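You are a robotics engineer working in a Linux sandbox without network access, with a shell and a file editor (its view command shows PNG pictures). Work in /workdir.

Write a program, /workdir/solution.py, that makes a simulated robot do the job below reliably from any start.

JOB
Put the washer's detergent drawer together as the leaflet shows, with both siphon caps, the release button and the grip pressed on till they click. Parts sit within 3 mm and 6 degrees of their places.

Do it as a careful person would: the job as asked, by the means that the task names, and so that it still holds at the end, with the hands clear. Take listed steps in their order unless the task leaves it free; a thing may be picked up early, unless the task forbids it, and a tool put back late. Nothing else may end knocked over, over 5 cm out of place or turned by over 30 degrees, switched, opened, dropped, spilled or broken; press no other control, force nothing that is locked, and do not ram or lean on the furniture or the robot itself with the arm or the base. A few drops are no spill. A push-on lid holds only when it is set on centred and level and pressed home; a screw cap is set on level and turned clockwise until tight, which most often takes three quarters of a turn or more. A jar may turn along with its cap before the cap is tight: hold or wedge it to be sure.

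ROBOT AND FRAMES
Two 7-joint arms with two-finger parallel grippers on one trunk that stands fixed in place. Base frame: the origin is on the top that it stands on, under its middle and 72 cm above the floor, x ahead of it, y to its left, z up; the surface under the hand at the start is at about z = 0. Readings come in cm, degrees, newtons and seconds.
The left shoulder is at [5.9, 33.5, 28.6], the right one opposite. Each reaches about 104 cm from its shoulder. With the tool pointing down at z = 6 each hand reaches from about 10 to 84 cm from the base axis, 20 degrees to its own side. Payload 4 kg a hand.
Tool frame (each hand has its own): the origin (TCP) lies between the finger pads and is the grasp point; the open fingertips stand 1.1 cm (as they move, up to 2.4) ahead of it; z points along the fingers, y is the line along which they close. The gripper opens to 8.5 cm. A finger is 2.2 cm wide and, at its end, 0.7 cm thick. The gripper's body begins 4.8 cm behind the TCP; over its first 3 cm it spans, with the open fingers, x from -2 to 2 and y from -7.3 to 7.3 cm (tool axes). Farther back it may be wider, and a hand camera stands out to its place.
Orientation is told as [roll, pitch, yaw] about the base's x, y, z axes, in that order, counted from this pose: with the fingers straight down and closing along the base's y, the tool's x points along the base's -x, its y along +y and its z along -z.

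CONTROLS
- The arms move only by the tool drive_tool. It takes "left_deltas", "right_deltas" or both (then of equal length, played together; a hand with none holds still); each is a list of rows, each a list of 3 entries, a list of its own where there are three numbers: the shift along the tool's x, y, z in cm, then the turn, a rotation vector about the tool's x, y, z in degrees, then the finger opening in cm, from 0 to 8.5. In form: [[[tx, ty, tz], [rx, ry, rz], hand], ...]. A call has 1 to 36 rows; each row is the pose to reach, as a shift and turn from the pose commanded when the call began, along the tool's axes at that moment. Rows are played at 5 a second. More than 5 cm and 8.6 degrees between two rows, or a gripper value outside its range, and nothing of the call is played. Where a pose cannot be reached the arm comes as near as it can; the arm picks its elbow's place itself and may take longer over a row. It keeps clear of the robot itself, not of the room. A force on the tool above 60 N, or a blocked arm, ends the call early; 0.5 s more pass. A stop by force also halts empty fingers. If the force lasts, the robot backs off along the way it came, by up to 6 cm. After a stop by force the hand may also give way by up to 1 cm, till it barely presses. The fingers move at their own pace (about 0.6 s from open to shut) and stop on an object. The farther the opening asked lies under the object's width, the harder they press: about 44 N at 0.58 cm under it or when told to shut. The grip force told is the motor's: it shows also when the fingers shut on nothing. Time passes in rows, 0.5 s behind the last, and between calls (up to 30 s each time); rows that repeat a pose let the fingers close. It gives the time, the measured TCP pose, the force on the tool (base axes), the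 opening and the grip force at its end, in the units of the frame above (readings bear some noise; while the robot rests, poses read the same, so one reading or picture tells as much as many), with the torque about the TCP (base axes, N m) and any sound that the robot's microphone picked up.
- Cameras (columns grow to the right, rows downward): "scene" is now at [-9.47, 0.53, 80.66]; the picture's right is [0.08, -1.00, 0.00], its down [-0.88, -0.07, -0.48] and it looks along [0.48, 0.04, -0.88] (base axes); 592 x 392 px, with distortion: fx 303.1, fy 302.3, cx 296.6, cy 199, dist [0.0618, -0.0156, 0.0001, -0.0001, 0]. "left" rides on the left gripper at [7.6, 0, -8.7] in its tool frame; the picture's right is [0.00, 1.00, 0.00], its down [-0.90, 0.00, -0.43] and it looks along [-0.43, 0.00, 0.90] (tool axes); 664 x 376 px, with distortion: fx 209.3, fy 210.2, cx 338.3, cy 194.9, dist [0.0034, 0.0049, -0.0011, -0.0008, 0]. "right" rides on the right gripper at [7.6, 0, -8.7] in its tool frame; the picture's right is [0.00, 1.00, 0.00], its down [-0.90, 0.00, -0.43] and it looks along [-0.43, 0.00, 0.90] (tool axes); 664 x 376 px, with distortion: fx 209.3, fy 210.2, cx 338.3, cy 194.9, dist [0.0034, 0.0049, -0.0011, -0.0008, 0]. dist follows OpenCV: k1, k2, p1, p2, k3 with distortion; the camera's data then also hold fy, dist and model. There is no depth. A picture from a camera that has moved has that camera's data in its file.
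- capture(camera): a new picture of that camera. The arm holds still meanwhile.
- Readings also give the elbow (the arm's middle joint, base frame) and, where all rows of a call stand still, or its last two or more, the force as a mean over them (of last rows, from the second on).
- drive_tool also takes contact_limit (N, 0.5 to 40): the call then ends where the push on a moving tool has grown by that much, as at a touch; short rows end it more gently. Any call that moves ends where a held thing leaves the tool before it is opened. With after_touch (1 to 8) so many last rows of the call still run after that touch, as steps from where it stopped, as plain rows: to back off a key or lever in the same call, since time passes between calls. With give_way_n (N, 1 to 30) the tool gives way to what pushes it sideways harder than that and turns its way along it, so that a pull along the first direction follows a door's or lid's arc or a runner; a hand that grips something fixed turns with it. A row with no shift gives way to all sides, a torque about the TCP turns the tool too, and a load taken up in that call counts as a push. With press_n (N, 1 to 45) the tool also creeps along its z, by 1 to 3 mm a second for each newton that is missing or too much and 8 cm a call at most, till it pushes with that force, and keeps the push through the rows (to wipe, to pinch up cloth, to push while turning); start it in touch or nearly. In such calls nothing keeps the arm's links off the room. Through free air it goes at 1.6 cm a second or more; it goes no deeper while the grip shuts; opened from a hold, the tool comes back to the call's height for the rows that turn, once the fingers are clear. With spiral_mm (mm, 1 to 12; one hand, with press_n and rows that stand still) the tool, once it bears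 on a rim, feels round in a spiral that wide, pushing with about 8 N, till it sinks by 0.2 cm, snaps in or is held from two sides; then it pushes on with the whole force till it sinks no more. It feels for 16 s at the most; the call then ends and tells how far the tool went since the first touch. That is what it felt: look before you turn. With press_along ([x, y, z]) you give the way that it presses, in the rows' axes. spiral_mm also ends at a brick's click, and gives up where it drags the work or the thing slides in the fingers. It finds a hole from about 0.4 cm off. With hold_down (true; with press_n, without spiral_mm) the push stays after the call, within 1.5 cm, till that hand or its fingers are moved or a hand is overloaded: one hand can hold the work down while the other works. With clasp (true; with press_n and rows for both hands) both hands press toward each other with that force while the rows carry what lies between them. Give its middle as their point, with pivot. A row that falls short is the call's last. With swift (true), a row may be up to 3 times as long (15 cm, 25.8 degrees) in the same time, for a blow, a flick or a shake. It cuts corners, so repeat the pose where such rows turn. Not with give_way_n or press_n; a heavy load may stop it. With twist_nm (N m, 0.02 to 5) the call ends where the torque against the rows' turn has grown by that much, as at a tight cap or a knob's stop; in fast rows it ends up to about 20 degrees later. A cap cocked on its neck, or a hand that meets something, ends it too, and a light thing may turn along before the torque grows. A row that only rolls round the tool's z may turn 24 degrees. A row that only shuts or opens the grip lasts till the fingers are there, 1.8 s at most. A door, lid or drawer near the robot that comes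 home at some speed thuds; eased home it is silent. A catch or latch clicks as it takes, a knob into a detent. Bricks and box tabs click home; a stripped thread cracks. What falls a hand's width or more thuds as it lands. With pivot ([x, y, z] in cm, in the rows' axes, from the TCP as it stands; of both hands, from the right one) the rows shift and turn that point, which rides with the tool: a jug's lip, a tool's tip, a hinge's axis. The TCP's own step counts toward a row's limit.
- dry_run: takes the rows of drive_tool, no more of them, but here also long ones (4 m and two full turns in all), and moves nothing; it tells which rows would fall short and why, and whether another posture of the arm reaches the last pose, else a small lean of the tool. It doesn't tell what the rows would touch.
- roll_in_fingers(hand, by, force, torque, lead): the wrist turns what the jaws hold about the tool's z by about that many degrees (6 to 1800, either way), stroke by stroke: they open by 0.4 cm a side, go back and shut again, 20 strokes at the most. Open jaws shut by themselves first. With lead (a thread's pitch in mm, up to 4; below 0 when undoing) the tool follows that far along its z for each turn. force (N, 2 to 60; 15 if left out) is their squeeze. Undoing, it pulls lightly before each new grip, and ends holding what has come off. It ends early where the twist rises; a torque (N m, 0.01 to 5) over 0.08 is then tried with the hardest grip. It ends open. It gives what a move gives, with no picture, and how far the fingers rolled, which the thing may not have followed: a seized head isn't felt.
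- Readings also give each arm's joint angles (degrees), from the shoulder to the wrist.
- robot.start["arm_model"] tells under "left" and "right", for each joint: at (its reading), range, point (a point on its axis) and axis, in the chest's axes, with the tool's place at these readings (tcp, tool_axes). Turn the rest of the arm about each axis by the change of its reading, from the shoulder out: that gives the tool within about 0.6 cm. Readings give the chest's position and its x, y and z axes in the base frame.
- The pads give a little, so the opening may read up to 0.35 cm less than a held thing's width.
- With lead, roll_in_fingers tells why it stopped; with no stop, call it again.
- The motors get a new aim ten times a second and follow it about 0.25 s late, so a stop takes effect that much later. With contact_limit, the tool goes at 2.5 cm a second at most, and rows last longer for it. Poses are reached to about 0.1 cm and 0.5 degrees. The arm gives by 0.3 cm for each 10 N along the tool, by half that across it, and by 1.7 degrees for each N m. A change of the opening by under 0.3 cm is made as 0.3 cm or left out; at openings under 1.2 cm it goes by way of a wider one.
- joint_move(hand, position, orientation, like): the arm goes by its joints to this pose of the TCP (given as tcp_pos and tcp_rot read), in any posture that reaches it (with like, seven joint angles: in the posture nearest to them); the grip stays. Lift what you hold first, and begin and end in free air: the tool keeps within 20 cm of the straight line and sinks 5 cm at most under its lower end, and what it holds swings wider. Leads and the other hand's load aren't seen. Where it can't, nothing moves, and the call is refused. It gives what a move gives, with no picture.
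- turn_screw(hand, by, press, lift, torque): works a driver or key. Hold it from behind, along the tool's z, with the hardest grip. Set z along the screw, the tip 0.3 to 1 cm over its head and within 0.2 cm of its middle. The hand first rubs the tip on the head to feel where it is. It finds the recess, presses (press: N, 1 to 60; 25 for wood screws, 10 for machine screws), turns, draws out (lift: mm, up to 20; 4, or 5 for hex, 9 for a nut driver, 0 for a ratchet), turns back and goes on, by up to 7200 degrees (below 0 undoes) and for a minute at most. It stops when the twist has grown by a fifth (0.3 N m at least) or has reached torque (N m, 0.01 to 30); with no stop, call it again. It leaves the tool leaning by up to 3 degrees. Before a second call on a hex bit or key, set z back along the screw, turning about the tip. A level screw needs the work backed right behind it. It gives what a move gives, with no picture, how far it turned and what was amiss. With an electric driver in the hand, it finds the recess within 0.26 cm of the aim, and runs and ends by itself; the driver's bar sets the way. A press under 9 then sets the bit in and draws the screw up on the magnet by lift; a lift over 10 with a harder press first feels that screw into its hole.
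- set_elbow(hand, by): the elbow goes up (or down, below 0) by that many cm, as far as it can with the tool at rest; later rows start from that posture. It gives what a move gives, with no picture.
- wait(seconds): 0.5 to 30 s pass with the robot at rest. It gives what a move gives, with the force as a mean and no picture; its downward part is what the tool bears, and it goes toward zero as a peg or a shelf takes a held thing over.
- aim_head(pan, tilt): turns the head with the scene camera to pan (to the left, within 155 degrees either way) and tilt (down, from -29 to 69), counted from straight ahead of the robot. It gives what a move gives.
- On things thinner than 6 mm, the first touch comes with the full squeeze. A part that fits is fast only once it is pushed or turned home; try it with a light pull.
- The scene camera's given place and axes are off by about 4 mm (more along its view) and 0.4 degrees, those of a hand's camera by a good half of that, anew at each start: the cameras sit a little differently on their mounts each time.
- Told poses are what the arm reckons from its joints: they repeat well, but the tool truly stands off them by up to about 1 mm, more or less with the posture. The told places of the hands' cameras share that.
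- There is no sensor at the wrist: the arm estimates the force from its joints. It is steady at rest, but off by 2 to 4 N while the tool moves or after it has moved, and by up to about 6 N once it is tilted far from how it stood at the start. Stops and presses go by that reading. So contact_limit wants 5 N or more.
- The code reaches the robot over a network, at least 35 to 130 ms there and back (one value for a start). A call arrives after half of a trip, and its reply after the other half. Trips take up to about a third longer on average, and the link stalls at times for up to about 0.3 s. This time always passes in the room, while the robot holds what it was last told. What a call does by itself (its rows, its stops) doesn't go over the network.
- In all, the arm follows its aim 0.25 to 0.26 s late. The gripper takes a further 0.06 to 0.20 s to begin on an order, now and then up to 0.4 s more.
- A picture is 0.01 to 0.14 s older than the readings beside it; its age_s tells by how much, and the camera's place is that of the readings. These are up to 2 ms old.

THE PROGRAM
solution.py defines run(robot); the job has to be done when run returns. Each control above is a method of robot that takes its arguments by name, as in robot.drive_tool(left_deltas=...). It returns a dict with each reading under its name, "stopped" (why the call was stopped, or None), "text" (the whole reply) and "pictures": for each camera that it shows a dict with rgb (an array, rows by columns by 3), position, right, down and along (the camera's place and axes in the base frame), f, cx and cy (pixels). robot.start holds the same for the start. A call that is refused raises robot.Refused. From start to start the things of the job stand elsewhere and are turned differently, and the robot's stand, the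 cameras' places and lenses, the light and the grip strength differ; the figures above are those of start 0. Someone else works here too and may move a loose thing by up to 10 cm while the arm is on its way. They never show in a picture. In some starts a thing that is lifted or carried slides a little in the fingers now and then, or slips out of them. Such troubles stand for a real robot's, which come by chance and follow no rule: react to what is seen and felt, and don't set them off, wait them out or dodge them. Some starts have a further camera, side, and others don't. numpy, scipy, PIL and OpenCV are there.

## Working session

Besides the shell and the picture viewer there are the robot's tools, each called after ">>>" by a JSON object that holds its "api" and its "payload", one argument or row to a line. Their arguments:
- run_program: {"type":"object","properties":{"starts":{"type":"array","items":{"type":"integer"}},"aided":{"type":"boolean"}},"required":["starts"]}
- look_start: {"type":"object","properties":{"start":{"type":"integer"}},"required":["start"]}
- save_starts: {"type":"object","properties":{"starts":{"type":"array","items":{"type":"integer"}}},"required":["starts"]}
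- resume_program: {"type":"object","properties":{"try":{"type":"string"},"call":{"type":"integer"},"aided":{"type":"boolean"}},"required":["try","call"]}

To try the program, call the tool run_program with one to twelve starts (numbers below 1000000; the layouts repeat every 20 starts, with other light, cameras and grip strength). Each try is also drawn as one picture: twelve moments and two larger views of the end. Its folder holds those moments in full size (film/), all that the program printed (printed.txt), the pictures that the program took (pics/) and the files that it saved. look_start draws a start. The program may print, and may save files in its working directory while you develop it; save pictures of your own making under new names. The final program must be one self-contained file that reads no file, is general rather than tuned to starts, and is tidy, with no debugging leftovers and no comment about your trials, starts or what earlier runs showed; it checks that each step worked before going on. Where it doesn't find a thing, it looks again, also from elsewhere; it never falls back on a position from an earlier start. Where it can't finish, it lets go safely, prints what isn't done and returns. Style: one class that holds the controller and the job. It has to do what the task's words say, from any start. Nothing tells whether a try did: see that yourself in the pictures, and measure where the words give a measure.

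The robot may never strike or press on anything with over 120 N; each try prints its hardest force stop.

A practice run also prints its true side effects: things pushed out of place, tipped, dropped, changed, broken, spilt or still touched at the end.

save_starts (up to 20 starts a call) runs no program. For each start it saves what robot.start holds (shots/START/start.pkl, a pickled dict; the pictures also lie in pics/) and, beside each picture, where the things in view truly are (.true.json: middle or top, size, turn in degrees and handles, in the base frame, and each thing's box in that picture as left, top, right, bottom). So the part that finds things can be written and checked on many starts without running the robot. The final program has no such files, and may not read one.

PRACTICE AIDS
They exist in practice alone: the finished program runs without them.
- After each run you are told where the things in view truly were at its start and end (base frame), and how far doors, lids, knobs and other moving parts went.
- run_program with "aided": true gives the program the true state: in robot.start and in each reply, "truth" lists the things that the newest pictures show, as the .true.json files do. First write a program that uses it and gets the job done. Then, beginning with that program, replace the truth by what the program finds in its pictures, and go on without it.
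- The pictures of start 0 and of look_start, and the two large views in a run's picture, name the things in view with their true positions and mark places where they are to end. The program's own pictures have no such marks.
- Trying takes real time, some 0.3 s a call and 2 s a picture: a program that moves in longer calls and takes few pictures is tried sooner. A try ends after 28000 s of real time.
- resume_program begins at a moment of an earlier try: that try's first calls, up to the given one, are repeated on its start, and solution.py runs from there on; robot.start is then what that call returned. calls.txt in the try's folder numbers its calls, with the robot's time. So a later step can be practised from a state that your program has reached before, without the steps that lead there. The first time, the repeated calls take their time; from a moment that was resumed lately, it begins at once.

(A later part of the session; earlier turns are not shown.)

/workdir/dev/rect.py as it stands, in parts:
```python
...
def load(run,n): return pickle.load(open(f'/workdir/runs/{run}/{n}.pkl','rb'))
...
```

>>> {"api": "run_program", "payload": {
  "starts": [40,41,42,43,44,45,46,47,48,49,50,51]
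}}

```text
start 40: the program ran to its end; ended at 163 s after 123 calls; force stops 0; side effects: none; picture: runs/012_start40/film.png
truly, at the start (base frame, cm): softener insert middle [40.7, 30.5, 3.7], turned -90.0 degrees; bleach insert middle [40.7, 13.0, 3.7], turned -90.0 degrees; prewash insert middle [40.7, -16.5, 4.0], turned -90.0 degrees; liquid gate middle [30.5, -14.0, 4.2], turned -90.0 degrees; outlet grid middle [30.5, -20.0, 4.2], turned -90.0 degrees; dispenser front middle [26.3, 33.0, 4.7], turned -90.0 degrees; blue siphon cap middle [41.0, 21.5, 3.3], turned -90.0 degrees; yellow siphon cap middle [41.0, 4.8, 3.3], turned -90.0 degrees; release button middle [21.5, -17.0, 2.5], turned -90.0 degrees; dispenser grip middle [36.5, 40.0, 1.8], turned -90.0 degrees; detergent drawer leaflet middle [57.5, 12.3, 13.3], turned -89.0 degrees; dispenser body middle [27.0, 14.0, 3.4], turned -90.0 degrees; blue sun tee middle [52.7, -38.1, 3.5], its own corners (two of the hem, then the upper outer ends) [[43.5, -35.9, 0.5], [61.7, -34.0, 0.6], [57.6, -37.5, 0.5], [48.8, -39.3, 0.5]], the middle of its top edge [59.1, -41.1, 1.5], 19% lying open; laundry tray middle [52.5, -37.0, 2.5], turned -180.0 degrees; blue work board middle [31.5, 10.0, 1.1], turned -90.0 degrees
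truly, at the end (base frame, cm): softener insert middle [30.5, 19.9, 4.1], turned -90.0 degrees; bleach insert middle [30.5, 11.9, 4.1], turned -90.0 degrees; prewash insert middle [40.7, -16.5, 4.0], turned -90.0 degrees; liquid gate middle [30.5, -14.0, 4.2], turned -90.0 degrees; outlet grid middle [30.5, -20.0, 4.2], turned -90.0 degrees; dispenser front middle [26.3, 33.0, 4.7], turned -90.0 degrees; blue siphon cap middle [41.0, 21.5, 3.3], turned -90.0 degrees; yellow siphon cap middle [41.0, 4.8, 3.3], turned -90.0 degrees; release button middle [21.5, -17.0, 2.5], turned -90.0 degrees; dispenser grip middle [36.5, 40.0, 1.8], turned -90.0 degrees; blue work board middle [31.5, 10.0, 1.1], turned -90.0 degrees; dispenser body middle [27.0, 14.0, 3.4], turned -90.0 degrees; detergent drawer leaflet middle [57.5, 12.3, 13.3], turned -89.0 degrees; blue sun tee middle [52.7, -38.1, 3.5], its own corners (two of the hem, then the upper outer ends) [[43.5, -35.9, 0.5], [61.7, -34.0, 0.6], [57.6, -37.5, 0.5], [48.8, -39.3, 0.5]], the middle of its top edge [59.1, -41.1, 1.5], 19% lying open; laundry tray middle [52.5, -37.0, 2.5], turned -180.0 degrees
Trouble: the prewash insert is not in the fingers.
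Trouble: the prewash insert is not in the fingers.
Trouble: the prewash insert is not in the fingers.
Trouble: the prewash insert is not in the fingers.
Not done, as the prewash insert could not be put on. Not put on: prewash insert, blue siphon cap, yellow siphon cap, liquid gate, outlet grid, release button, front, grip.
cpu 24 pecks {}

start 41: the program crashed; ended at 322 s after 240 calls; force stops 0; side effects: none; picture: runs/012_start41/film.png
truly, at the start (base frame, cm): softener insert middle [40.7, 30.5, 3.7], turned -90.0 degrees; bleach insert middle [40.7, 13.0, 3.7], turned -90.0 degrees; prewash insert middle [40.7, -16.5, 4.0], turned -90.0 degrees; liquid gate middle [30.5, -14.0, 4.2], turned -90.0 degrees; outlet grid middle [30.5, -20.0, 4.2], turned -90.0 degrees; dispenser front middle [26.3, 33.0, 4.7], turned -90.0 degrees; blue siphon cap middle [41.0, 21.5, 3.3], turned -90.0 degrees; yellow siphon cap middle [41.0, 4.8, 3.3], turned -90.0 degrees; release button middle [21.5, -17.0, 2.5], turned -90.0 degrees; dispenser grip middle [36.5, 40.0, 1.8], turned -90.0 degrees; detergent drawer leaflet middle [57.4, 13.8, 13.3], turned -90.0 degrees; blue sun tee middle [52.7, -38.1, 3.5], its own corners (two of the hem, then the upper outer ends) [[43.5, -35.9, 0.5], [61.7, -34.0, 0.6], [57.6, -37.5, 0.5], [48.8, -39.3, 0.5]], the middle of its top edge [59.1, -41.1, 1.5], 19% lying open; laundry tray middle [52.5, -37.0, 2.5], turned -180.0 degrees; dispenser body middle [27.0, 14.0, 3.4], turned -90.0 degrees; blue work board middle [31.5, 10.0, 1.1], turned -90.0 degrees; folded orange tee middle [53.5, 56.6, 4.0], turned -89.0 degrees
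truly, at the end (base frame, cm): softener insert middle [30.7, 19.9, 4.1], turned -90.0 degrees; bleach insert middle [30.6, 11.9, 4.1], turned -90.0 degrees; prewash insert middle [23.7, 21.5, 4.4], turned -90.0 degrees; liquid gate middle [23.7, 13.0, 4.6], turned -90.0 degrees; outlet grid middle [30.5, -20.0, 4.2], turned -90.0 degrees; dispenser front middle [26.3, 33.0, 4.7], turned -90.0 degrees; blue siphon cap middle [30.7, 19.9, 5.7], turned -90.0 degrees; yellow siphon cap middle [30.6, 11.9, 5.7], turned -90.0 degrees; release button middle [21.5, -17.0, 2.5], turned -90.0 degrees; dispenser grip middle [36.5, 40.0, 1.8], turned -90.0 degrees; dispenser body middle [27.2, 14.0, 3.4], turned -90.0 degrees; blue work board middle [31.5, 10.0, 1.1], turned -90.0 degrees; detergent drawer leaflet middle [57.4, 13.8, 13.3], turned -90.0 degrees; blue sun tee middle [52.7, -38.1, 3.5], its own corners (two of the hem, then the upper outer ends) [[43.5, -35.9, 0.5], [61.7, -34.0, 0.6], [57.6, -37.5, 0.5], [48.8, -39.3, 0.5]], the middle of its top edge [59.1, -41.1, 1.5], 19% lying open; laundry tray middle [52.5, -37.0, 2.5], turned -180.0 degrees
Trouble: the outlet grid can't be measured.
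Trouble: the body is out of sight.
cpu 37 pecks {}
Traceback (most recent call last):
  File "solution.py", line 874, in run
    try: Assembler(rec).run()
         ~~~~~~~~~~~~~~~~~~^^
  File "solution.py", line 827, in run
    self.assemble()
    ~~~~~~~~~~~~~^^
  File "solution.py", line 817, in assemble
    self.put_on(part)
    ~~~~~~~~~~~^^^^^^
  File "solution.py", line 860, in g
    try: out = f(s, *a, **k)
               ~^^^^^^^^^^^^
  File "solution.py", line 787, in put_on
    self.pick(part)
    ~~~~~~~~~^^^^^^
  File "solution.py", line 716, in pick
    self.approach(part)
    ~~~~~~~~~~~~~^^^^^^
  File "solution.py", line 694, in approach
    self.plan_grasp(part)
    ~~~~~~~~~~~~~~~^^^^^^
  File "solution.py", line 360, in plan_grasp
    here, there = pose @ grasp, self.seat(part) @ grasp
                                ~~~~~~~~~^^^^^^
  File "solution.py", line 261, in seat
    return part.base.pose @ frame(*part.seat)
           ~~~~~~~~~~~~~~~^~~~~~~~~~~~~~~~~~~
ValueError: matmul: Input operand 0 does not have enough dimensions (has 0, gufunc core with signature (n?,k),(k,m?)->(n?,m?) requires 1)

start 42: the program ran to its end; ended at 412 s after 327 calls; force stops 0; side effects: none; picture: runs/012_start42/film.png
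truly, at the start (base frame, cm): softener insert middle [40.7, 30.5, 3.7], turned -90.0 degrees; bleach insert middle [40.7, 13.0, 3.7], turned -90.0 degrees; prewash insert middle [40.7, -16.5, 4.0], turned -90.0 degrees; liquid gate middle [30.5, -14.0, 4.2], turned -90.0 degrees; outlet grid middle [30.5, -20.0, 4.2], turned -90.0 degrees; dispenser front middle [26.3, 33.0, 4.7], turned -90.0 degrees; blue siphon cap middle [41.0, 21.5, 3.3], turned -90.0 degrees; yellow siphon cap middle [41.0, 4.8, 3.3], turned -90.0 degrees; release button middle [21.5, -17.0, 2.5], turned -90.0 degrees; dispenser grip middle [36.5, 40.0, 1.8], turned -90.0 degrees; detergent drawer leaflet middle [57.8, 6.8, 13.3], turned -89.0 degrees; blue sun tee middle [52.7, -38.1, 3.5], its own corners (two of the hem, then the upper outer ends) [[43.5, -35.9, 0.5], [61.7, -34.0, 0.6], [57.6, -37.5, 0.5], [48.8, -39.3, 0.5]], the middle of its top edge [59.1, -41.1, 1.5], 19% lying open; folded orange tee middle [53.5, 56.6, 4.0], turned -89.0 degrees; laundry tray middle [52.5, -37.0, 2.5], turned -180.0 degrees; dispenser body middle [27.0, 14.0, 3.4], turned -90.0 degrees; folded yellow tee middle [54.5, 57.0, 1.9], turned -91.0 degrees
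truly, at the end (base frame, cm): softener insert middle [30.5, 19.9, 4.1], turned -90.0 degrees; bleach insert middle [30.4, 12.0, 4.1], turned -90.0 degrees; prewash insert middle [23.6, 21.5, 4.4], turned -90.0 degrees; liquid gate middle [23.6, 13.0, 4.6], turned -90.0 degrees; outlet grid middle [23.6, 6.0, 4.6], turned -90.0 degrees; dispenser front middle [27.0, 25.7, 4.9], turned -90.0 degrees; blue siphon cap middle [30.5, 19.9, 5.7], turned -90.0 degrees; yellow siphon cap middle [30.4, 12.0, 5.7], turned -89.0 degrees; release button middle [30.5, 5.5, 5.5], turned -91.0 degrees; dispenser grip middle [27.0, 26.3, 8.5], turned -90.0 degrees; dispenser body middle [27.0, 14.0, 3.4], turned -90.0 degrees; blue work board middle [31.5, 10.0, 1.1], turned -90.0 degrees; detergent drawer leaflet middle [57.8, 6.8, 13.3], turned -89.0 degrees; folded orange tee middle [53.5, 56.6, 4.0], turned -89.0 degrees; blue sun tee middle [52.7, -38.1, 3.5], its own corners (two of the hem, then the upper outer ends) [[43.5, -35.9, 0.5], [61.7, -34.0, 0.6], [57.6, -37.5, 0.5], [48.8, -39.3, 0.5]], the middle of its top edge [59.1, -41.1, 1.5], 19% lying open; folded yellow tee middle [54.5, 57.0, 1.9], turned -91.0 degrees
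The drawer is put together.
cpu 37 pecks {'blue': 1}

start 43: the program ran to its end; ended at 320 s after 249 calls; force stops 0; side effects: none; picture: runs/012_start43/film.png
truly, at the start (base frame, cm): softener insert middle [40.7, 30.5, 3.7], turned -90.0 degrees; bleach insert middle [40.7, 13.0, 3.7], turned -90.0 degrees; prewash insert middle [40.7, -16.5, 4.0], turned -90.0 degrees; liquid gate middle [30.5, -14.0, 4.2], turned -90.0 degrees; outlet grid middle [30.5, -20.0, 4.2], turned -90.0 degrees; dispenser front middle [26.3, 33.0, 4.7], turned -90.0 degrees; blue siphon cap middle [41.0, 21.5, 3.3], turned -90.0 degrees; yellow siphon cap middle [41.0, 4.8, 3.3], turned -90.0 degrees; release button middle [21.5, -17.0, 2.5], turned -90.0 degrees; dispenser grip middle [36.5, 40.0, 1.8], turned -90.0 degrees; detergent drawer leaflet middle [57.6, 17.1, 13.3], turned -91.0 degrees; blue sun tee middle [52.7, -38.1, 3.5], its own corners (two of the hem, then the upper outer ends) [[43.5, -35.9, 0.5], [61.7, -34.0, 0.6], [57.6, -37.5, 0.5], [48.8, -39.3, 0.5]], the middle of its top edge [59.1, -41.1, 1.5], 19% lying open; dispenser body middle [27.0, 14.0, 3.4], turned -90.0 degrees; laundry tray middle [52.5, -37.0, 2.5], turned -180.0 degrees; blue work board middle [31.5, 10.0, 1.1], turned -90.0 degrees; folded orange tee middle [53.5, 56.6, 4.0], turned -89.0 degrees
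truly, at the end (base frame, cm): softener insert middle [30.5, 19.9, 4.1], turned -90.0 degrees; bleach insert middle [30.5, 11.9, 4.1], turned -90.0 degrees; prewash insert middle [23.7, 21.5, 4.4], turned -90.0 degrees; liquid gate middle [23.7, 13.0, 4.6], turned -90.0 degrees; outlet grid middle [30.5, -20.0, 4.2], turned -90.0 degrees; dispenser front middle [26.3, 33.0, 4.7], turned -90.0 degrees; blue siphon cap middle [30.5, 19.9, 5.7], turned -90.0 degrees; yellow siphon cap middle [30.5, 11.9, 5.7], turned -89.0 degrees; release button middle [21.5, -17.0, 2.5], turned -90.0 degrees; dispenser grip middle [36.5, 40.0, 1.8], turned -90.0 degrees; dispenser body middle [27.1, 14.0, 3.4], turned -90.0 degrees; blue work board middle [31.5, 10.0, 1.1], turned -90.0 degrees; detergent drawer leaflet middle [57.6, 17.1, 13.3], turned -91.0 degrees; folded orange tee middle [53.5, 56.6, 4.0], turned -89.0 degrees; folded yellow tee middle [54.5, 57.0, 1.9], turned -91.0 degrees; teal work board middle [54.0, 57.0, 0.5], turned -90.0 degrees
Trouble: the prewash insert is not in the fingers.
Trouble: the fingers met something over the outlet grid.
Trouble: the fingers met something over the outlet grid.
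Trouble: the fingers met something over the outlet grid.
Trouble: the fingers met something over the outlet grid.
Not done, as the outlet grid could not be put on. Not put on: outlet grid, release button, front, grip.
cpu 34 pecks {}

start 44: the program ran to its end; ended at 409 s after 320 calls; force stops 0; side effects: none; picture: runs/012_start44/film.png
truly, at the start (base frame, cm): softener insert middle [40.7, 30.5, 3.7], turned -90.0 degrees; bleach insert middle [40.7, 13.0, 3.7], turned -90.0 degrees; prewash insert middle [40.7, -16.5, 4.0], turned -90.0 degrees; liquid gate middle [30.5, -14.0, 4.2], turned -90.0 degrees; outlet grid middle [30.5, -20.0, 4.2], turned -90.0 degrees; dispenser front middle [26.3, 33.0, 4.7], turned -90.0 degrees; blue siphon cap middle [41.0, 21.5, 3.3], turned -90.0 degrees; yellow siphon cap middle [41.0, 4.8, 3.3], turned -90.0 degrees; release button middle [21.5, -17.0, 2.5], turned -90.0 degrees; dispenser grip middle [36.5, 40.0, 1.8], turned -90.0 degrees; detergent drawer leaflet middle [57.5, 5.4, 13.3], turned -90.0 degrees; dispenser body middle [27.0, 14.0, 3.4], turned -90.0 degrees; blue work board middle [31.5, 10.0, 1.1], turned -90.0 degrees; blue sun tee middle [52.7, -38.1, 3.5], its own corners (two of the hem, then the upper outer ends) [[43.5, -35.9, 0.5], [61.7, -34.0, 0.6], [57.6, -37.5, 0.5], [48.8, -39.3, 0.5]], the middle of its top edge [59.1, -41.1, 1.5], 19% lying open; laundry tray middle [52.5, -37.0, 2.5], turned -180.0 degrees
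truly, at the end (base frame, cm): softener insert middle [30.5, 19.9, 4.1], turned -90.0 degrees; bleach insert middle [30.5, 11.9, 4.1], turned -90.0 degrees; prewash insert middle [23.7, 21.5, 4.4], turned -90.0 degrees; liquid gate middle [23.6, 13.0, 4.6], turned -90.0 degrees; outlet grid middle [23.7, 6.0, 4.6], turned -90.0 degrees; dispenser front middle [27.0, 25.8, 4.9], turned -90.0 degrees; blue siphon cap middle [30.5, 19.9, 5.7], turned -90.0 degrees; yellow siphon cap middle [30.5, 11.9, 5.7], turned -89.0 degrees; release button middle [30.5, 5.5, 5.5], turned -91.0 degrees; dispenser grip middle [27.0, 26.4, 8.5], turned -89.0 degrees; dispenser body middle [27.1, 14.0, 3.4], turned -90.0 degrees; blue work board middle [31.5, 10.0, 1.1], turned -90.0 degrees; detergent drawer leaflet middle [57.5, 5.4, 13.3], turned -90.0 degrees; folded orange tee middle [53.5, 56.6, 4.0], turned -89.0 degrees; blue sun tee middle [52.7, -38.1, 3.5], its own corners (two of the hem, then the upper outer ends) [[43.5, -35.9, 0.5], [61.7, -34.0, 0.6], [57.6, -37.5, 0.5], [48.8, -39.3, 0.5]], the middle of its top edge [59.1, -41.1, 1.5], 19% lying open; folded yellow tee middle [54.5, 57.0, 1.9], turned -91.0 degrees
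The drawer is put together.
cpu 36 pecks {}

start 45: the program ran to its end; ended at 330 s after 250 calls; force stops 0; side effects: none; picture: runs/012_start45/film.png
truly, at the start (base frame, cm): softener insert middle [40.7, 30.5, 3.7], turned -90.0 degrees; bleach insert middle [40.7, 13.0, 3.7], turned -90.0 degrees; prewash insert middle [40.7, -16.5, 4.0], turned -90.0 degrees; liquid gate middle [30.5, -14.0, 4.2], turned -90.0 degrees; outlet grid middle [30.5, -20.0, 4.2], turned -90.0 degrees; dispenser front middle [26.3, 33.0, 4.7], turned -90.0 degrees; blue siphon cap middle [41.0, 21.5, 3.3], turned -90.0 degrees; yellow siphon cap middle [41.0, 4.8, 3.3], turned -90.0 degrees; release button middle [21.5, -17.0, 2.5], turned -90.0 degrees; dispenser grip middle [36.5, 40.0, 1.8], turned -90.0 degrees; detergent drawer leaflet middle [58.2, 10.9, 13.3], turned -91.0 degrees; dispenser body middle [27.0, 14.0, 3.4], turned -90.0 degrees; blue work board middle [31.5, 10.0, 1.1], turned -90.0 degrees; blue sun tee middle [52.7, -38.1, 3.5], its own corners (two of the hem, then the upper outer ends) [[43.5, -35.9, 0.5], [61.7, -34.0, 0.6], [57.6, -37.5, 0.5], [48.8, -39.3, 0.5]], the middle of its top edge [59.1, -41.1, 1.5], 19% lying open; laundry tray middle [52.5, -37.0, 2.5], turned -180.0 degrees
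truly, at the end (base frame, cm): softener insert middle [30.5, 19.9, 4.1], turned -90.0 degrees; bleach insert middle [30.4, 12.0, 4.1], turned -90.0 degrees; prewash insert middle [23.6, 21.6, 4.4], turned -90.0 degrees; liquid gate middle [23.7, 13.0, 4.6], turned -90.0 degrees; outlet grid middle [30.5, -20.0, 4.2], turned -90.0 degrees; dispenser front middle [26.3, 33.0, 4.7], turned -90.0 degrees; blue siphon cap middle [30.5, 19.9, 5.7], turned -92.0 degrees; yellow siphon cap middle [30.4, 12.0, 5.7], turned -89.0 degrees; release button middle [21.5, -17.0, 2.5], turned -90.0 degrees; dispenser grip middle [36.5, 40.0, 1.8], turned -90.0 degrees; folded orange tee middle [53.5, 56.6, 4.0], turned -89.0 degrees; folded yellow tee middle [54.5, 57.0, 1.9], turned -91.0 degrees; teal work board middle [54.0, 57.0, 0.5], turned -90.0 degrees; dispenser body middle [27.0, 14.0, 3.4], turned -90.0 degrees; blue work board middle [31.5, 10.0, 1.1], turned -90.0 degrees; detergent drawer leaflet middle [58.2, 10.9, 13.3], turned -91.0 degrees
Trouble: the fingers met something over the outlet grid.
Trouble: the fingers met something over the outlet grid.
Trouble: the fingers met something over the outlet grid.
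Trouble: the outlet grid is not in the fingers.
Not done, as the outlet grid could not be put on. Not put on: outlet grid, release button, front, grip.
cpu 35 pecks {}

start 46: the program ran to its end; ended at 334 s after 246 calls; force stops 0; side effects: none; picture: runs/012_start46/film.png
truly, at the start (base frame, cm): softener insert middle [40.7, 30.5, 3.7], turned -90.0 degrees; bleach insert middle [40.7, 13.0, 3.7], turned -90.0 degrees; prewash insert middle [40.7, -16.5, 4.0], turned -90.0 degrees; liquid gate middle [30.5, -14.0, 4.2], turned -90.0 degrees; outlet grid middle [30.5, -20.0, 4.2], turned -90.0 degrees; dispenser front middle [26.3, 33.0, 4.7], turned -90.0 degrees; blue siphon cap middle [41.0, 21.5, 3.3], turned -90.0 degrees; yellow siphon cap middle [41.0, 4.8, 3.3], turned -90.0 degrees; release button middle [21.5, -17.0, 2.5], turned -90.0 degrees; dispenser grip middle [36.5, 40.0, 1.8], turned -90.0 degrees; detergent drawer leaflet middle [57.4, 11.0, 13.3], turned -90.0 degrees; dispenser body middle [27.0, 14.0, 3.4], turned -90.0 degrees; blue work board middle [31.5, 10.0, 1.1], turned -90.0 degrees; blue sun tee middle [52.7, -38.1, 3.5], its own corners (two of the hem, then the upper outer ends) [[43.5, -35.9, 0.5], [61.7, -34.0, 0.6], [57.6, -37.5, 0.5], [48.8, -39.3, 0.5]], the middle of its top edge [59.1, -41.1, 1.5], 19% lying open; laundry tray middle [52.5, -37.0, 2.5], turned -180.0 degrees
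truly, at the end (base frame, cm): softener insert middle [17.6, 6.2, 4.1], turned -1.0 degrees; bleach insert middle [25.5, 6.2, 4.1], turned -1.0 degrees; prewash insert middle [15.8, -0.5, 4.4], turned 0.0 degrees; liquid gate middle [24.4, -0.7, 4.6], turned -1.0 degrees; outlet grid middle [30.5, -20.0, 4.2], turned -90.0 degrees; dispenser front middle [26.3, 33.0, 4.7], turned -90.0 degrees; blue siphon cap middle [17.6, 6.2, 5.7], turned -1.0 degrees; yellow siphon cap middle [25.5, 6.2, 5.7], turned 1.0 degrees; release button middle [21.5, -17.0, 2.5], turned -90.0 degrees; dispenser grip middle [36.5, 40.0, 1.8], turned -90.0 degrees; detergent drawer leaflet middle [57.4, 11.0, 13.3], turned -90.0 degrees; blue work board middle [31.5, 10.0, 1.1], turned -90.0 degrees; folded orange tee middle [53.5, 56.6, 4.0], turned -89.0 degrees; folded yellow tee middle [54.5, 57.0, 1.9], turned -91.0 degrees; teal work board middle [54.0, 57.0, 0.5], turned -90.0 degrees; dispenser body middle [23.5, 2.8, 3.4], turned -1.0 degrees
Trouble: the fingers met something over the outlet grid.
Trouble: the fingers met something over the outlet grid.
Trouble: the outlet grid is not in the fingers.
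Trouble: the outlet grid is not in the fingers.
Not done, as the outlet grid could not be put on. Not put on: outlet grid, release button, front, grip.
cpu 32 pecks {}

start 47: the program ran to its end; ended at 179 s after 121 calls; force stops 0; side effects: none; picture: runs/012_start47/film.png
truly, at the start (base frame, cm): softener insert middle [40.7, 30.5, 3.7], turned -90.0 degrees; bleach insert middle [40.7, 13.0, 3.7], turned -90.0 degrees; prewash insert middle [40.7, -16.5, 4.0], turned -90.0 degrees; liquid gate middle [30.5, -14.0, 4.2], turned -90.0 degrees; outlet grid middle [30.5, -20.0, 4.2], turned -90.0 degrees; dispenser front middle [26.3, 33.0, 4.7], turned -90.0 degrees; blue siphon cap middle [41.0, 21.5, 3.3], turned -90.0 degrees; yellow siphon cap middle [41.0, 4.8, 3.3], turned -90.0 degrees; release button middle [21.5, -17.0, 2.5], turned -90.0 degrees; dispenser grip middle [36.5, 40.0, 1.8], turned -90.0 degrees; detergent drawer leaflet middle [58.3, 10.0, 13.3], turned -90.0 degrees; dispenser body middle [27.0, 14.0, 3.4], turned -90.0 degrees; blue work board middle [31.5, 10.0, 1.1], turned -90.0 degrees; blue sun tee middle [52.6, -38.2, 3.5], its own corners (two of the hem, then the upper outer ends) [[43.5, -35.9, 0.5], [61.7, -34.0, 0.6], [57.6, -37.5, 0.5], [48.8, -39.4, 0.5]], the middle of its top edge [59.1, -41.2, 1.5], 19% lying open; laundry tray middle [52.5, -37.0, 2.5], turned 180.0 degrees
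truly, at the end (base frame, cm): softener insert middle [30.5, 19.9, 4.1], turned -90.0 degrees; bleach insert middle [30.4, 12.0, 4.1], turned -90.0 degrees; prewash insert middle [40.7, -10.6, 3.4], turned 29.0 degrees; liquid gate middle [30.5, -14.0, 4.2], turned -90.0 degrees; outlet grid middle [30.5, -20.0, 4.2], turned -90.0 degrees; dispenser front middle [26.3, 33.0, 4.7], turned -90.0 degrees; blue siphon cap middle [41.0, 21.5, 3.3], turned -90.0 degrees; yellow siphon cap middle [41.0, 4.8, 3.3], turned -90.0 degrees; release button middle [21.5, -17.0, 2.5], turned -90.0 degrees; dispenser grip middle [36.5, 40.0, 1.8], turned -90.0 degrees; detergent drawer leaflet middle [58.3, 10.0, 13.3], turned -90.0 degrees; blue work board middle [31.5, 10.0, 1.1], turned -90.0 degrees; blue sun tee middle [52.6, -38.2, 3.5], its own corners (two of the hem, then the upper outer ends) [[43.5, -35.9, 0.5], [61.7, -34.0, 0.6], [57.6, -37.5, 0.5], [48.8, -39.4, 0.5]], the middle of its top edge [59.1, -41.2, 1.5], 19% lying open; dispenser body middle [27.0, 14.0, 3.4], turned -90.0 degrees; laundry tray middle [52.5, -37.0, 2.5], turned 180.0 degrees
Trouble: the prewash insert is not in the fingers.
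Trouble: the fingers met something over the prewash insert.
Trouble: the fingers met something over the prewash insert.
Trouble: the fingers met something over the prewash insert.
Not done, as the prewash insert could not be put on. Not put on: prewash insert, blue siphon cap, yellow siphon cap, liquid gate, outlet grid, release button, front, grip.
cpu 25 pecks {}

start 48: the program ran to its end; ended at 174 s after 123 calls; force stops 0; side effects: none; picture: runs/012_start48/film.png
truly, at the start (base frame, cm): softener insert middle [40.7, 30.5, 3.7], turned -90.0 degrees; bleach insert middle [40.7, 13.0, 3.7], turned -90.0 degrees; prewash insert middle [40.7, -16.5, 4.0], turned -90.0 degrees; liquid gate middle [30.5, -14.0, 4.2], turned -90.0 degrees; outlet grid middle [30.5, -20.0, 4.2], turned -90.0 degrees; dispenser front middle [26.3, 33.0, 4.7], turned -90.0 degrees; blue siphon cap middle [41.0, 21.5, 3.3], turned -90.0 degrees; yellow siphon cap middle [41.0, 4.8, 3.3], turned -90.0 degrees; release button middle [21.5, -17.0, 2.5], turned -90.0 degrees; dispenser grip middle [36.5, 40.0, 1.8], turned -90.0 degrees; detergent drawer leaflet middle [57.8, 11.5, 13.3], turned -92.0 degrees; dispenser body middle [27.0, 14.0, 3.4], turned -90.0 degrees; blue work board middle [31.5, 10.0, 1.1], turned -90.0 degrees; blue sun tee middle [52.7, -38.1, 3.5], its own corners (two of the hem, then the upper outer ends) [[43.5, -35.9, 0.5], [61.7, -34.0, 0.6], [57.6, -37.5, 0.5], [48.8, -39.3, 0.5]], the middle of its top edge [59.1, -41.1, 1.5], 19% lying open; laundry tray middle [52.5, -37.0, 2.5], turned -180.0 degrees; folded orange tee middle [53.5, 56.6, 4.0], turned -89.0 degrees
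truly, at the end (base frame, cm): softener insert middle [30.5, 19.9, 4.1], turned -90.0 degrees; bleach insert middle [30.5, 11.9, 4.1], turned -90.0 degrees; prewash insert middle [40.7, -16.5, 4.0], turned -90.0 degrees; liquid gate middle [30.5, -14.0, 4.2], turned -90.0 degrees; outlet grid middle [30.5, -20.0, 4.2], turned -90.0 degrees; dispenser front middle [26.3, 33.0, 4.7], turned -90.0 degrees; blue siphon cap middle [41.0, 21.5, 3.3], turned -90.0 degrees; yellow siphon cap middle [41.0, 4.8, 3.3], turned -90.0 degrees; release button middle [21.5, -17.0, 2.5], turned -90.0 degrees; dispenser grip middle [36.5, 40.0, 1.8], turned -90.0 degrees; blue work board middle [31.5, 10.0, 1.1], turned -90.0 degrees; dispenser body middle [27.0, 14.0, 3.4], turned -90.0 degrees; detergent drawer leaflet middle [57.8, 11.5, 13.3], turned -92.0 degrees; blue sun tee middle [52.7, -38.1, 3.5], its own corners (two of the hem, then the upper outer ends) [[43.5, -35.9, 0.5], [61.7, -34.0, 0.6], [57.6, -37.5, 0.5], [48.8, -39.3, 0.5]], the middle of its top edge [59.1, -41.1, 1.5], 19% lying open; laundry tray middle [52.5, -37.0, 2.5], turned -180.0 degrees
Trouble: the prewash insert is not in the fingers.
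Trouble: the prewash insert is not in the fingers.
Trouble: the prewash insert is not in the fingers.
Trouble: the prewash insert is not in the fingers.
Not done, as the prewash insert could not be put on. Not put on: prewash insert, blue siphon cap, yellow siphon cap, liquid gate, outlet grid, release button, front, grip.
cpu 27 pecks {}

start 49: the program ran to its end; ended at 300 s after 240 calls; force stops 0; side effects: none; picture: runs/012_start49/film.png
truly, at the start (base frame, cm): softener insert middle [40.7, 30.5, 3.7], turned -90.0 degrees; bleach insert middle [40.7, 13.0, 3.7], turned -90.0 degrees; prewash insert middle [40.7, -16.5, 4.0], turned -90.0 degrees; liquid gate middle [30.5, -14.0, 4.2], turned -90.0 degrees; outlet grid middle [30.5, -20.0, 4.2], turned -90.0 degrees; dispenser front middle [26.3, 33.0, 4.7], turned -90.0 degrees; blue siphon cap middle [41.0, 21.5, 3.3], turned -90.0 degrees; yellow siphon cap middle [41.0, 4.8, 3.3], turned -90.0 degrees; release button middle [21.5, -17.0, 2.5], turned -90.0 degrees; dispenser grip middle [36.5, 40.0, 1.8], turned -90.0 degrees; detergent drawer leaflet middle [56.8, 7.2, 13.3], turned -90.0 degrees; dispenser body middle [27.0, 14.0, 3.4], turned -90.0 degrees; blue work board middle [31.5, 10.0, 1.1], turned -90.0 degrees; blue sun tee middle [52.6, -38.2, 3.5], its own corners (two of the hem, then the upper outer ends) [[43.5, -35.9, 0.5], [61.7, -34.0, 0.6], [57.6, -37.5, 0.5], [48.8, -39.4, 0.5]], the middle of its top edge [59.1, -41.2, 1.5], 19% lying open; laundry tray middle [52.5, -37.0, 2.5], turned 180.0 degrees; folded orange tee middle [53.5, 56.5, 4.0], turned -89.0 degrees
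truly, at the end (base frame, cm): softener insert middle [30.5, 19.9, 4.1], turned -90.0 degrees; bleach insert middle [30.5, 11.9, 4.1], turned -90.0 degrees; prewash insert middle [23.6, 21.5, 4.4], turned -90.0 degrees; liquid gate middle [23.7, 13.0, 4.6], turned -90.0 degrees; outlet grid middle [30.5, -20.0, 4.2], turned -90.0 degrees; dispenser front middle [26.3, 33.0, 4.7], turned -90.0 degrees; blue siphon cap middle [30.5, 19.9, 5.7], turned -91.0 degrees; yellow siphon cap middle [30.5, 11.9, 5.7], turned -89.0 degrees; release button middle [21.5, -17.0, 2.5], turned -90.0 degrees; dispenser grip middle [36.5, 40.0, 1.8], turned -90.0 degrees; dispenser body middle [27.1, 14.0, 3.4], turned -90.0 degrees; blue work board middle [31.5, 10.0, 1.1], turned -90.0 degrees; folded orange tee middle [53.5, 56.5, 4.0], turned -89.0 degrees; detergent drawer leaflet middle [56.8, 7.2, 13.3], turned -90.0 degrees; folded yellow tee middle [54.5, 56.9, 1.9], turned -91.0 degrees; teal work board middle [54.0, 57.0, 0.5], turned -90.0 degrees
Trouble: the fingers met something over the outlet grid.
Trouble: the fingers met something over the outlet grid.
Trouble: the fingers met something over the outlet grid.
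Trouble: the fingers met something over the outlet grid.
Not done, as the outlet grid could not be put on. Not put on: outlet grid, release button, front, grip.
cpu 31 pecks {}

start 50: the program ran to its end; ended at 345 s after 253 calls; force stops 0; side effects: none; picture: runs/012_start50/film.png
truly, at the start (base frame, cm): softener insert middle [40.7, 30.5, 3.7], turned -90.0 degrees; bleach insert middle [40.7, 13.0, 3.7], turned -90.0 degrees; prewash insert middle [40.7, -16.5, 4.0], turned -90.0 degrees; liquid gate middle [30.5, -14.0, 4.2], turned -90.0 degrees; outlet grid middle [30.5, -20.0, 4.2], turned -90.0 degrees; dispenser front middle [26.3, 33.0, 4.7], turned -90.0 degrees; blue siphon cap middle [41.0, 21.5, 3.3], turned -90.0 degrees; yellow siphon cap middle [41.0, 4.8, 3.3], turned -90.0 degrees; release button middle [21.5, -17.0, 2.5], turned -90.0 degrees; dispenser grip middle [36.5, 40.0, 1.8], turned -90.0 degrees; detergent drawer leaflet middle [57.8, 9.0, 13.3], turned -90.0 degrees; blue work board middle [31.5, 10.0, 1.1], turned -90.0 degrees; blue sun tee middle [52.7, -38.1, 3.5], its own corners (two of the hem, then the upper outer ends) [[43.5, -35.9, 0.5], [61.7, -34.0, 0.6], [57.6, -37.5, 0.5], [48.8, -39.3, 0.5]], the middle of its top edge [59.1, -41.1, 1.5], 19% lying open; laundry tray middle [52.5, -37.0, 2.5], turned -180.0 degrees; dispenser body middle [27.0, 14.0, 3.4], turned -90.0 degrees; folded orange tee middle [53.5, 56.6, 4.0], turned -89.0 degrees
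truly, at the end (base frame, cm): softener insert middle [30.5, 19.9, 4.1], turned -90.0 degrees; bleach insert middle [30.5, 11.9, 4.1], turned -90.0 degrees; prewash insert middle [23.7, 21.5, 4.4], turned -90.0 degrees; liquid gate middle [23.6, 13.0, 4.6], turned -90.0 degrees; outlet grid middle [30.5, -20.0, 4.2], turned -90.0 degrees; dispenser front middle [26.3, 33.0, 4.7], turned -90.0 degrees; blue siphon cap middle [30.5, 19.9, 5.7], turned -90.0 degrees; yellow siphon cap middle [30.5, 11.9, 5.7], turned -89.0 degrees; release button middle [21.5, -17.0, 2.5], turned -90.0 degrees; dispenser grip middle [36.5, 40.0, 1.8], turned -90.0 degrees; folded orange tee middle [53.5, 56.6, 4.0], turned -89.0 degrees; folded yellow tee middle [54.5, 57.0, 1.9], turned -91.0 degrees; teal work board middle [54.0, 57.0, 0.5], turned -90.0 degrees; dispenser body middle [27.0, 14.0, 3.4], turned -90.0 degrees; blue work board middle [31.5, 10.0, 1.1], turned -90.0 degrees; detergent drawer leaflet middle [57.8, 9.0, 13.3], turned -90.0 degrees
Trouble: the outlet grid is not in the fingers.
Trouble: the outlet grid is not in the fingers.
Trouble: the outlet grid is not in the fingers.
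Trouble: the outlet grid is not in the fingers.
Not done, as the outlet grid could not be put on. Not put on: outlet grid, release button, front, grip.
cpu 35 pecks {}

start 51: the program ran to its end; ended at 401 s after 316 calls; force stops 0; side effects: none; picture: runs/012_start51/film.png
truly, at the start (base frame, cm): softener insert middle [40.7, 30.5, 3.7], turned -90.0 degrees; bleach insert middle [40.7, 13.0, 3.7], turned -90.0 degrees; prewash insert middle [40.7, -16.5, 4.0], turned -90.0 degrees; liquid gate middle [30.5, -14.0, 4.2], turned -90.0 degrees; outlet grid middle [30.5, -20.0, 4.2], turned -90.0 degrees; dispenser front middle [26.3, 33.0, 4.7], turned -90.0 degrees; blue siphon cap middle [41.0, 21.5, 3.3], turned -90.0 degrees; yellow siphon cap middle [41.0, 4.8, 3.3], turned -90.0 degrees; release button middle [21.5, -17.0, 2.5], turned -90.0 degrees; dispenser grip middle [36.5, 40.0, 1.8], turned -90.0 degrees; detergent drawer leaflet middle [57.6, 7.9, 13.3], turned -92.0 degrees; dispenser body middle [27.0, 14.0, 3.4], turned -90.0 degrees; blue work board middle [31.5, 10.0, 1.1], turned -90.0 degrees; blue sun tee middle [52.6, -38.2, 3.5], its own corners (two of the hem, then the upper outer ends) [[43.5, -35.9, 0.5], [61.7, -34.0, 0.6], [57.6, -37.5, 0.5], [48.8, -39.4, 0.5]], the middle of its top edge [59.1, -41.2, 1.5], 19% lying open; laundry tray middle [52.5, -37.0, 2.5], turned 180.0 degrees
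truly, at the end (base frame, cm): softener insert middle [30.5, 19.9, 4.1], turned -90.0 degrees; bleach insert middle [30.6, 11.9, 4.1], turned -90.0 degrees; prewash insert middle [23.6, 21.5, 4.4], turned -90.0 degrees; liquid gate middle [23.6, 12.9, 4.6], turned -90.0 degrees; outlet grid middle [23.6, 5.9, 4.6], turned -90.0 degrees; dispenser front middle [27.0, 25.7, 4.9], turned -90.0 degrees; blue siphon cap middle [30.5, 19.9, 5.7], turned -90.0 degrees; yellow siphon cap middle [30.6, 11.9, 5.7], turned -89.0 degrees; release button middle [30.5, 5.4, 5.5], turned -91.0 degrees; dispenser grip middle [27.0, 26.3, 8.5], turned -89.0 degrees; dispenser body middle [27.1, 13.9, 3.4], turned -90.0 degrees; blue work board middle [31.5, 10.0, 1.1], turned -90.0 degrees; detergent drawer leaflet middle [57.6, 7.9, 13.3], turned -92.0 degrees; blue sun tee middle [52.6, -38.2, 3.5], its own corners (two of the hem, then the upper outer ends) [[43.5, -35.9, 0.5], [61.7, -34.0, 0.6], [57.6, -37.5, 0.5], [48.8, -39.4, 0.5]], the middle of its top edge [59.1, -41.2, 1.5], 19% lying open; folded orange tee middle [53.5, 56.5, 4.0], turned -89.0 degrees; laundry tray middle [52.5, -37.0, 2.5], turned 180.0 degrees
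The drawer is put together.
cpu 38 pecks {}
```

```bash
cd /workdir; for r in 40 47; do echo == $r; grep -E 'prewash|RAISED' runs/012_start$r/notes.txt | sed 's/  */ /g' | head -8; done; for r in 41 43 45 46 50; do echo == $r; grep -E 'outlet' runs/012_start$r/notes.txt | sed 's/  */ /g' | head -5; done
python3 - <<'E'
import pickle
L=pickle.load(open('runs/012_start40/log.pkl','rb'))
for i,(n,kw,o) in enumerate(L):
    if 79<i<93 and n=='drive_tool': print(i,list(kw)[0][:1],len(list(kw.values())[0]),list(kw.values())[0][-1][2],o['left_tcp_pos'],o['left_tcp_rot'],o['left_width'],o['stopped'])
E
```

```text
== 40
 39.6 #23 locate prewash insert 3 0.65 [ 40.71 -16.51 0.9 0. 0. -0.08]
126.8 #85 locate prewash insert 1 0.46 [ 40.66 -16.57 0.9 0. 0. -1.15]
127.6 #87 locate prewash insert 1 0.42 [ 40.71 -16.52 0.9 0. 0. 0.29]
133.3 #92 put_on RAISED the prewash insert is not in the fingers
136.0 #95 locate prewash insert 1 0.53 [ 40.69 -16.54 0.9 0. 0. -0.4 ]
136.9 #97 locate prewash insert 1 0.53 [ 40.69 -16.55 0.9 0. 0. -0.51]
142.6 #102 put_on RAISED the prewash insert is not in the fingers
145.4 #105 locate prewash insert 1 0.55 [ 40.7 -16.51 0.9 0. 0. -0.12]
== 47
 40.5 #22 locate prewash insert 3 0.75 [ 40.6 -16.46 0.9 0. 0. 0.12]
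131.4 #82 locate prewash insert 1 0.83 [ 40.6 -16.41 0.9 0. 0. -0.02]
132.7 #84 locate prewash insert 1 0.79 [ 40.6 -16.41 0.9 0. 0. 0.04]
141.6 #90 put_on RAISED the prewash insert is not in the fingers
145.2 #94 locate prewash insert 1 0.33 [ 40.55 -11.03 0.9 0. 0. 3.32]
146.9 #96 locate prewash insert 1 0.26 [ 40.48 -11.17 0.9 0. 0. 3.59]
148.5 #98 locate prewash insert 1 0.33 [ 40.55 -11.08 0.9 0. 0. 2.79]
153.4 #101 put_on RAISED the fingers met something over the prewash insert
== 41
 39.1 #22 locate outlet grid 3 0.48 [30.75 34.13 0.9 0. 0. 0.08]
263.3 #198 locate outlet grid 1 0.32 [34.2 19.53 0.9 0. 0. 90.49]
266.8 #200 locate outlet grid 1 0.81 [ 33.96 19.94 0.9 0. 0. -89.83]
268.3 #202 locate outlet grid 1 0.47 [ 33.86 18.91 0.9 -0. -0. -90.42]
271.3 #205 locate outlet grid 1 0.76 [ 33.94 17.78 0.9 0. 0. -89.92]
== 43
 39.5 #22 locate outlet grid 3 0.54 [40.66 34.69 0.9 0. 0. 0.09]
281.6 #211 locate outlet grid 1 0.5 [26.6 34.14 0.9 0. 0. -0.45]
283.6 #213 locate outlet grid 1 0.51 [27.59 34.2 0.9 0. 0. -0.98]
285.6 #215 locate outlet grid 1 0.76 [26.71 34.11 0.9 0. 0. -0.01]
289.9 #218 put_on RAISED the fingers met something over the outlet grid
== 45
 41.2 #22 locate outlet grid 3 0.49 [40.56 34.65 0.9 0. 0. 0.11]
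278.7 #202 locate outlet grid 1 0.45 [26.45 34.11 0.9 0. 0. -1.5 ]
281.5 #204 locate outlet grid 1 0.41 [31.22 34.17 0.9 0. 0. -0.01]
283.7 #206 locate outlet grid 1 0.28 [29.96 33.87 0.9 0. 0. -1.39]
284.9 #208 locate outlet grid 1 0.27 [30.08 34.35 0.9 0. 0. -3.12]
== 46
 40.5 #22 locate outlet grid 3 0.51 [33.79 12.08 0.9 0. 0. 90.46]
277.4 #202 locate outlet grid 1 0.57 [ 33.86 11.9 0.9 -0. -0. -90.3 ]
278.6 #204 locate outlet grid 1 0.47 [ 33.88 12.79 0.9 -0. -0. -90.13]
282.6 #207 put_on RAISED the fingers met something over the outlet grid
286.5 #211 locate outlet grid 1 0.76 [ 33.94 12.56 0.9 -0. -0. -90.03]
== 50
 41.4 #22 locate outlet grid 3 0.51 [40.66 34.51 0.9 0. 0. 0.07]
286.6 #203 locate outlet grid 1 0.52 [26.51 34.08 0.9 0. 0. -0.22]
289.4 #205 locate outlet grid 1 0.36 [34.5 40.48 0.9 0. 0. -0.05]
291.9 #207 locate outlet grid 1 0.37 [35.57 41.11 0.9 0. 0. -1.54]
293.5 #209 locate outlet grid 1 0.4 [36.76 41.27 0.9 0. 0. -0.11]
81 l 2 8.5 [30.46, 11.92, 19.02] [-0.2, 0.6, 179.7] 8.51 None
82 r 9 8.5 [30.46, 11.93, 19.02] [-0.3, 0.5, 179.7] 8.51 None
83 l 9 8.5 [33.5, 3.84, 19.0] [-0.2, 0.3, 143.3] 8.51 None
84 l 7 8.5 [33.5, 3.87, 19.02] [-0.1, 0.4, 143.4] 8.51 None
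86 l 8 8.5 [33.67, 3.69, 19.02] [-0.1, 0.4, 143.4] 8.51 None
88 l 2 2.1 [33.66, 3.7, 19.01] [-0.1, 0.4, 143.4] 2.16 None
89 l 7 2.1 [33.66, 3.7, 19.01] [-0.1, 0.4, 143.4] 2.16 None
90 l 36 2.1 [33.78, 3.7, 19.02] [-0.1, 0.4, 143.4] 2.16 None
91 l 4 0.0 [33.78, 3.7, 19.01] [-0.1, 0.4, 143.4] 0.0 None
92 l 2 0.0 [33.74, 3.64, 21.0] [-0.1, 0.5, 143.4] 0.0 None
```

```bash
cd /workdir; cat > dev/calls.py <<'E'
import pickle,sys
L=pickle.load(open(f'/workdir/runs/{sys.argv[1]}/log.pkl','rb')); a,b=map(int,sys.argv[2:4])
for i,(n,kw,o) in enumerate(L):
    if a<=i<=b and n not in('capture','start'):
        k=list(kw)[0]; h='left' if k[0]=='l' or kw.get('hand')=='left' else 'right'; rows=kw[k] if n=='drive_tool' else [[0,0,'']]
        print(i,o['time_s'],n[:5],h[0],len(rows),rows[-1][2],o[h+'_tcp_pos'],o[h+'_tcp_rot'],o[h+'_width'],(o.get('stopped') or '')[-40:],o.get('heard') or '',*((o[h+'_joint angles'],o[h+'_elbow']) if 'j' in sys.argv else ()))
        if 't' in sys.argv: print('    ',o['text'][:400])
E
python3 dev/calls.py 012_start40 82 84 j t;  python3 dev/calls.py 012_start48 79 82 j; python3 dev/calls.py 012_start47 81 92;  python3 dev/calls.py 012_start43 80 92; python3 dev/calls.py 012_start42 79 82 j
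```

```text
82 124.2 drive r 9 8.5 [24.03, -32.07, 35.04] [0.0, -0.3, 89.9] 8.51   [-0.8, -18.4, -1.8, 113.0, -0.9, 85.4, -90.9] [-7.3, -33.28, 68.48]
     time_s: 124.2
left_tcp_pos: [30.46, 11.93, 19.02]
left_tcp_rot: [-0.3, 0.5, 179.7]
left_force: [1.1, -0.5, 1.4]
left_moment: [-0.1, 0.07, -0.11]
left_width: 8.51
left_grip_force: 0.1
left_joint angles: [160.7, -46.0, 83.5, 120.2, 48.5, 74.2, -97.2]
left_elbow: [34.49, 41.8, 58.31]
right_tcp_pos: [24.03, -32.07, 35.04]
right_tcp_rot: [0.0, -0.3, 89.9]
right_force: [1.4, 1.2, 1.2]
right_moment: [-0.
83 126.0 drive l 9 8.5 [33.5, 3.84, 19.0] [-0.2, 0.3, 143.3] 8.51   [175.4, -47.7, 94.3, 107.2, 50.0, 75.4, -58.9] [36.68, 34.2, 57.39]
     time_s: 126.0
left_tcp_pos: [33.5, 3.84, 19.0]
left_tcp_rot: [-0.2, 0.3, 143.3]
left_force: [-0.5, -1.4, 1.3]
left_moment: [0.0, -0.04, 0.06]
left_width: 8.51
left_grip_force: 0.0
left_joint angles: [175.4, -47.7, 94.3, 107.2, 50.0, 75.4, -58.9]
left_elbow: [36.68, 34.2, 57.39]
left hand out of reach, approached as far as the arm can: row 6 (row 6: joint 1 at its end (1 is at the shoulder); short 
84 126.8 drive l 7 8.5 [33.5, 3.87, 19.02] [-0.1, 0.4, 143.4] 8.51   [175.3, -47.7, 94.2, 107.3, 50.1, 75.4, -59.1] [36.7, 34.3, 57.41]
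     time_s: 126.8
left_tcp_pos: [33.5, 3.87, 19.02]
left_tcp_rot: [-0.1, 0.4, 143.4]
left_force: [-0.4, -1.3, 1.4]
left_moment: [-0.01, -0.04, 0.07]
left_width: 8.51
left_grip_force: 0.1
left_joint angles: [175.3, -47.7, 94.2, 107.3, 50.1, 75.4, -59.1]
left_elbow: [36.7, 34.3, 57.41]
left hand out of reach, approached as far as the arm can: row 1 (row 1: joint 1 at its end (1 is at the shoulder); shor
81 127.5 drive l 2 8.5 [30.56, 12.0, 19.0] [0.0, -0.5, -179.8] 8.51   [160.4, -47.6, 82.7, 119.7, 48.7, 75.3, -97.6] [35.22, 42.2, 57.41]
82 129.9 drive r 9 8.5 [23.91, -31.99, 35.06] [-0.3, 0.2, 89.9] 8.51   [2.5, -18.8, -0.4, 113.2, 0.0, 85.4, -93.0] [-7.49, -34.09, 68.4]
81 131.4 drive l 12 8.5 [40.56, -16.49, 18.92] [0.3, -15.4, 90.1] 8.53  
83 132.7 drive l 2 8.5 [40.59, -16.47, 10.33] [-0.1, -15.1, 89.9] 8.53  
85 134.6 drive l 2 2.1 [40.55, -16.46, 10.27] [0.0, -15.0, 89.8] 2.11  
86 135.4 drive l 1 2.1 [40.55, -16.43, 9.81] [0.0, -15.1, 89.8] 2.11  
87 137.2 drive l 6 2.1 [40.59, -16.42, 6.9] [0.0, -15.1, 89.8] 2.11  
88 139.0 drive l 4 0.0 [40.59, -16.42, 6.93] [0.0, -15.1, 89.8] 0.61  
89 140.1 drive l 2 0.0 [40.56, -16.4, 8.91] [0.0, -15.0, 89.8] 0.61  
90 141.6 drive l 3 0.0 [40.6, -16.39, 15.28] [0.0, -15.1, 89.8] 0.0 e commanded pose is now the measured one 
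91 143.0 drive l 3 0.7 [40.61, -16.38, 15.27] [0.0, -15.1, 89.8] 0.82  
92 143.8 drive l 1 0.7 [40.63, -16.38, 19.08] [0.0, -15.0, 89.8] 0.82  
80 123.8 drive r 9 8.5 [23.94, -32.03, 34.99] [-0.2, -0.3, 89.8] 8.52  
81 127.5 drive l 12 8.5 [40.95, -16.43, 19.07] [0.1, -15.1, 90.2] 8.52  
83 128.7 drive l 2 8.5 [40.91, -16.41, 10.27] [0.1, -15.1, 90.2] 8.52  
85 130.4 drive l 2 2.1 [40.92, -16.43, 10.3] [0.1, -15.0, 90.6] 2.12  
86 131.2 drive l 1 2.1 [40.78, -16.49, 9.93] [0.1, -15.1, 90.2] 2.12  
87 132.9 drive l 6 2.1 [40.76, -16.47, 6.94] [0.1, -15.1, 90.2] 2.12  
88 134.5 drive l 4 0.0 [40.76, -16.47, 6.96] [0.1, -15.0, 90.2] 0.0  
89 135.6 drive l 3 0.0 [40.73, -16.44, 8.98] [0.1, -15.0, 90.2] 0.0  
90 137.0 drive l 3 0.7 [40.75, -16.44, 8.98] [0.1, -15.0, 90.2] 0.81  
91 138.9 drive l 3 0.7 [40.7, -16.47, 18.92] [0.1, -15.0, 90.2] 0.81  
92 140.9 drive l 1 8.5 [40.71, -16.48, 18.97] [0.1, -15.0, 90.2] 8.52  
79 120.2 drive l 2 8.5 [30.41, 11.91, 19.04] [-0.7, 0.5, 179.5] 8.52   [19.8, 12.7, -25.6, 117.7, 8.2, 51.3, -49.5] [14.69, 30.5, 69.7]
80 122.5 drive r 9 8.5 [23.91, -31.99, 34.92] [-0.3, -0.5, 89.9] 8.52   [1.6, -18.8, -0.3, 113.4, -0.5, 85.1, -91.9] [-7.49, -33.9, 68.38]
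81 125.5 drive l 12 8.5 [40.5, -16.59, 18.88] [0.1, -15.3, 89.8] 8.52   [50.7, 61.9, -34.8, 33.8, 35.8, 103.7, 21.7] [29.9, 4.8, 48.71]
```

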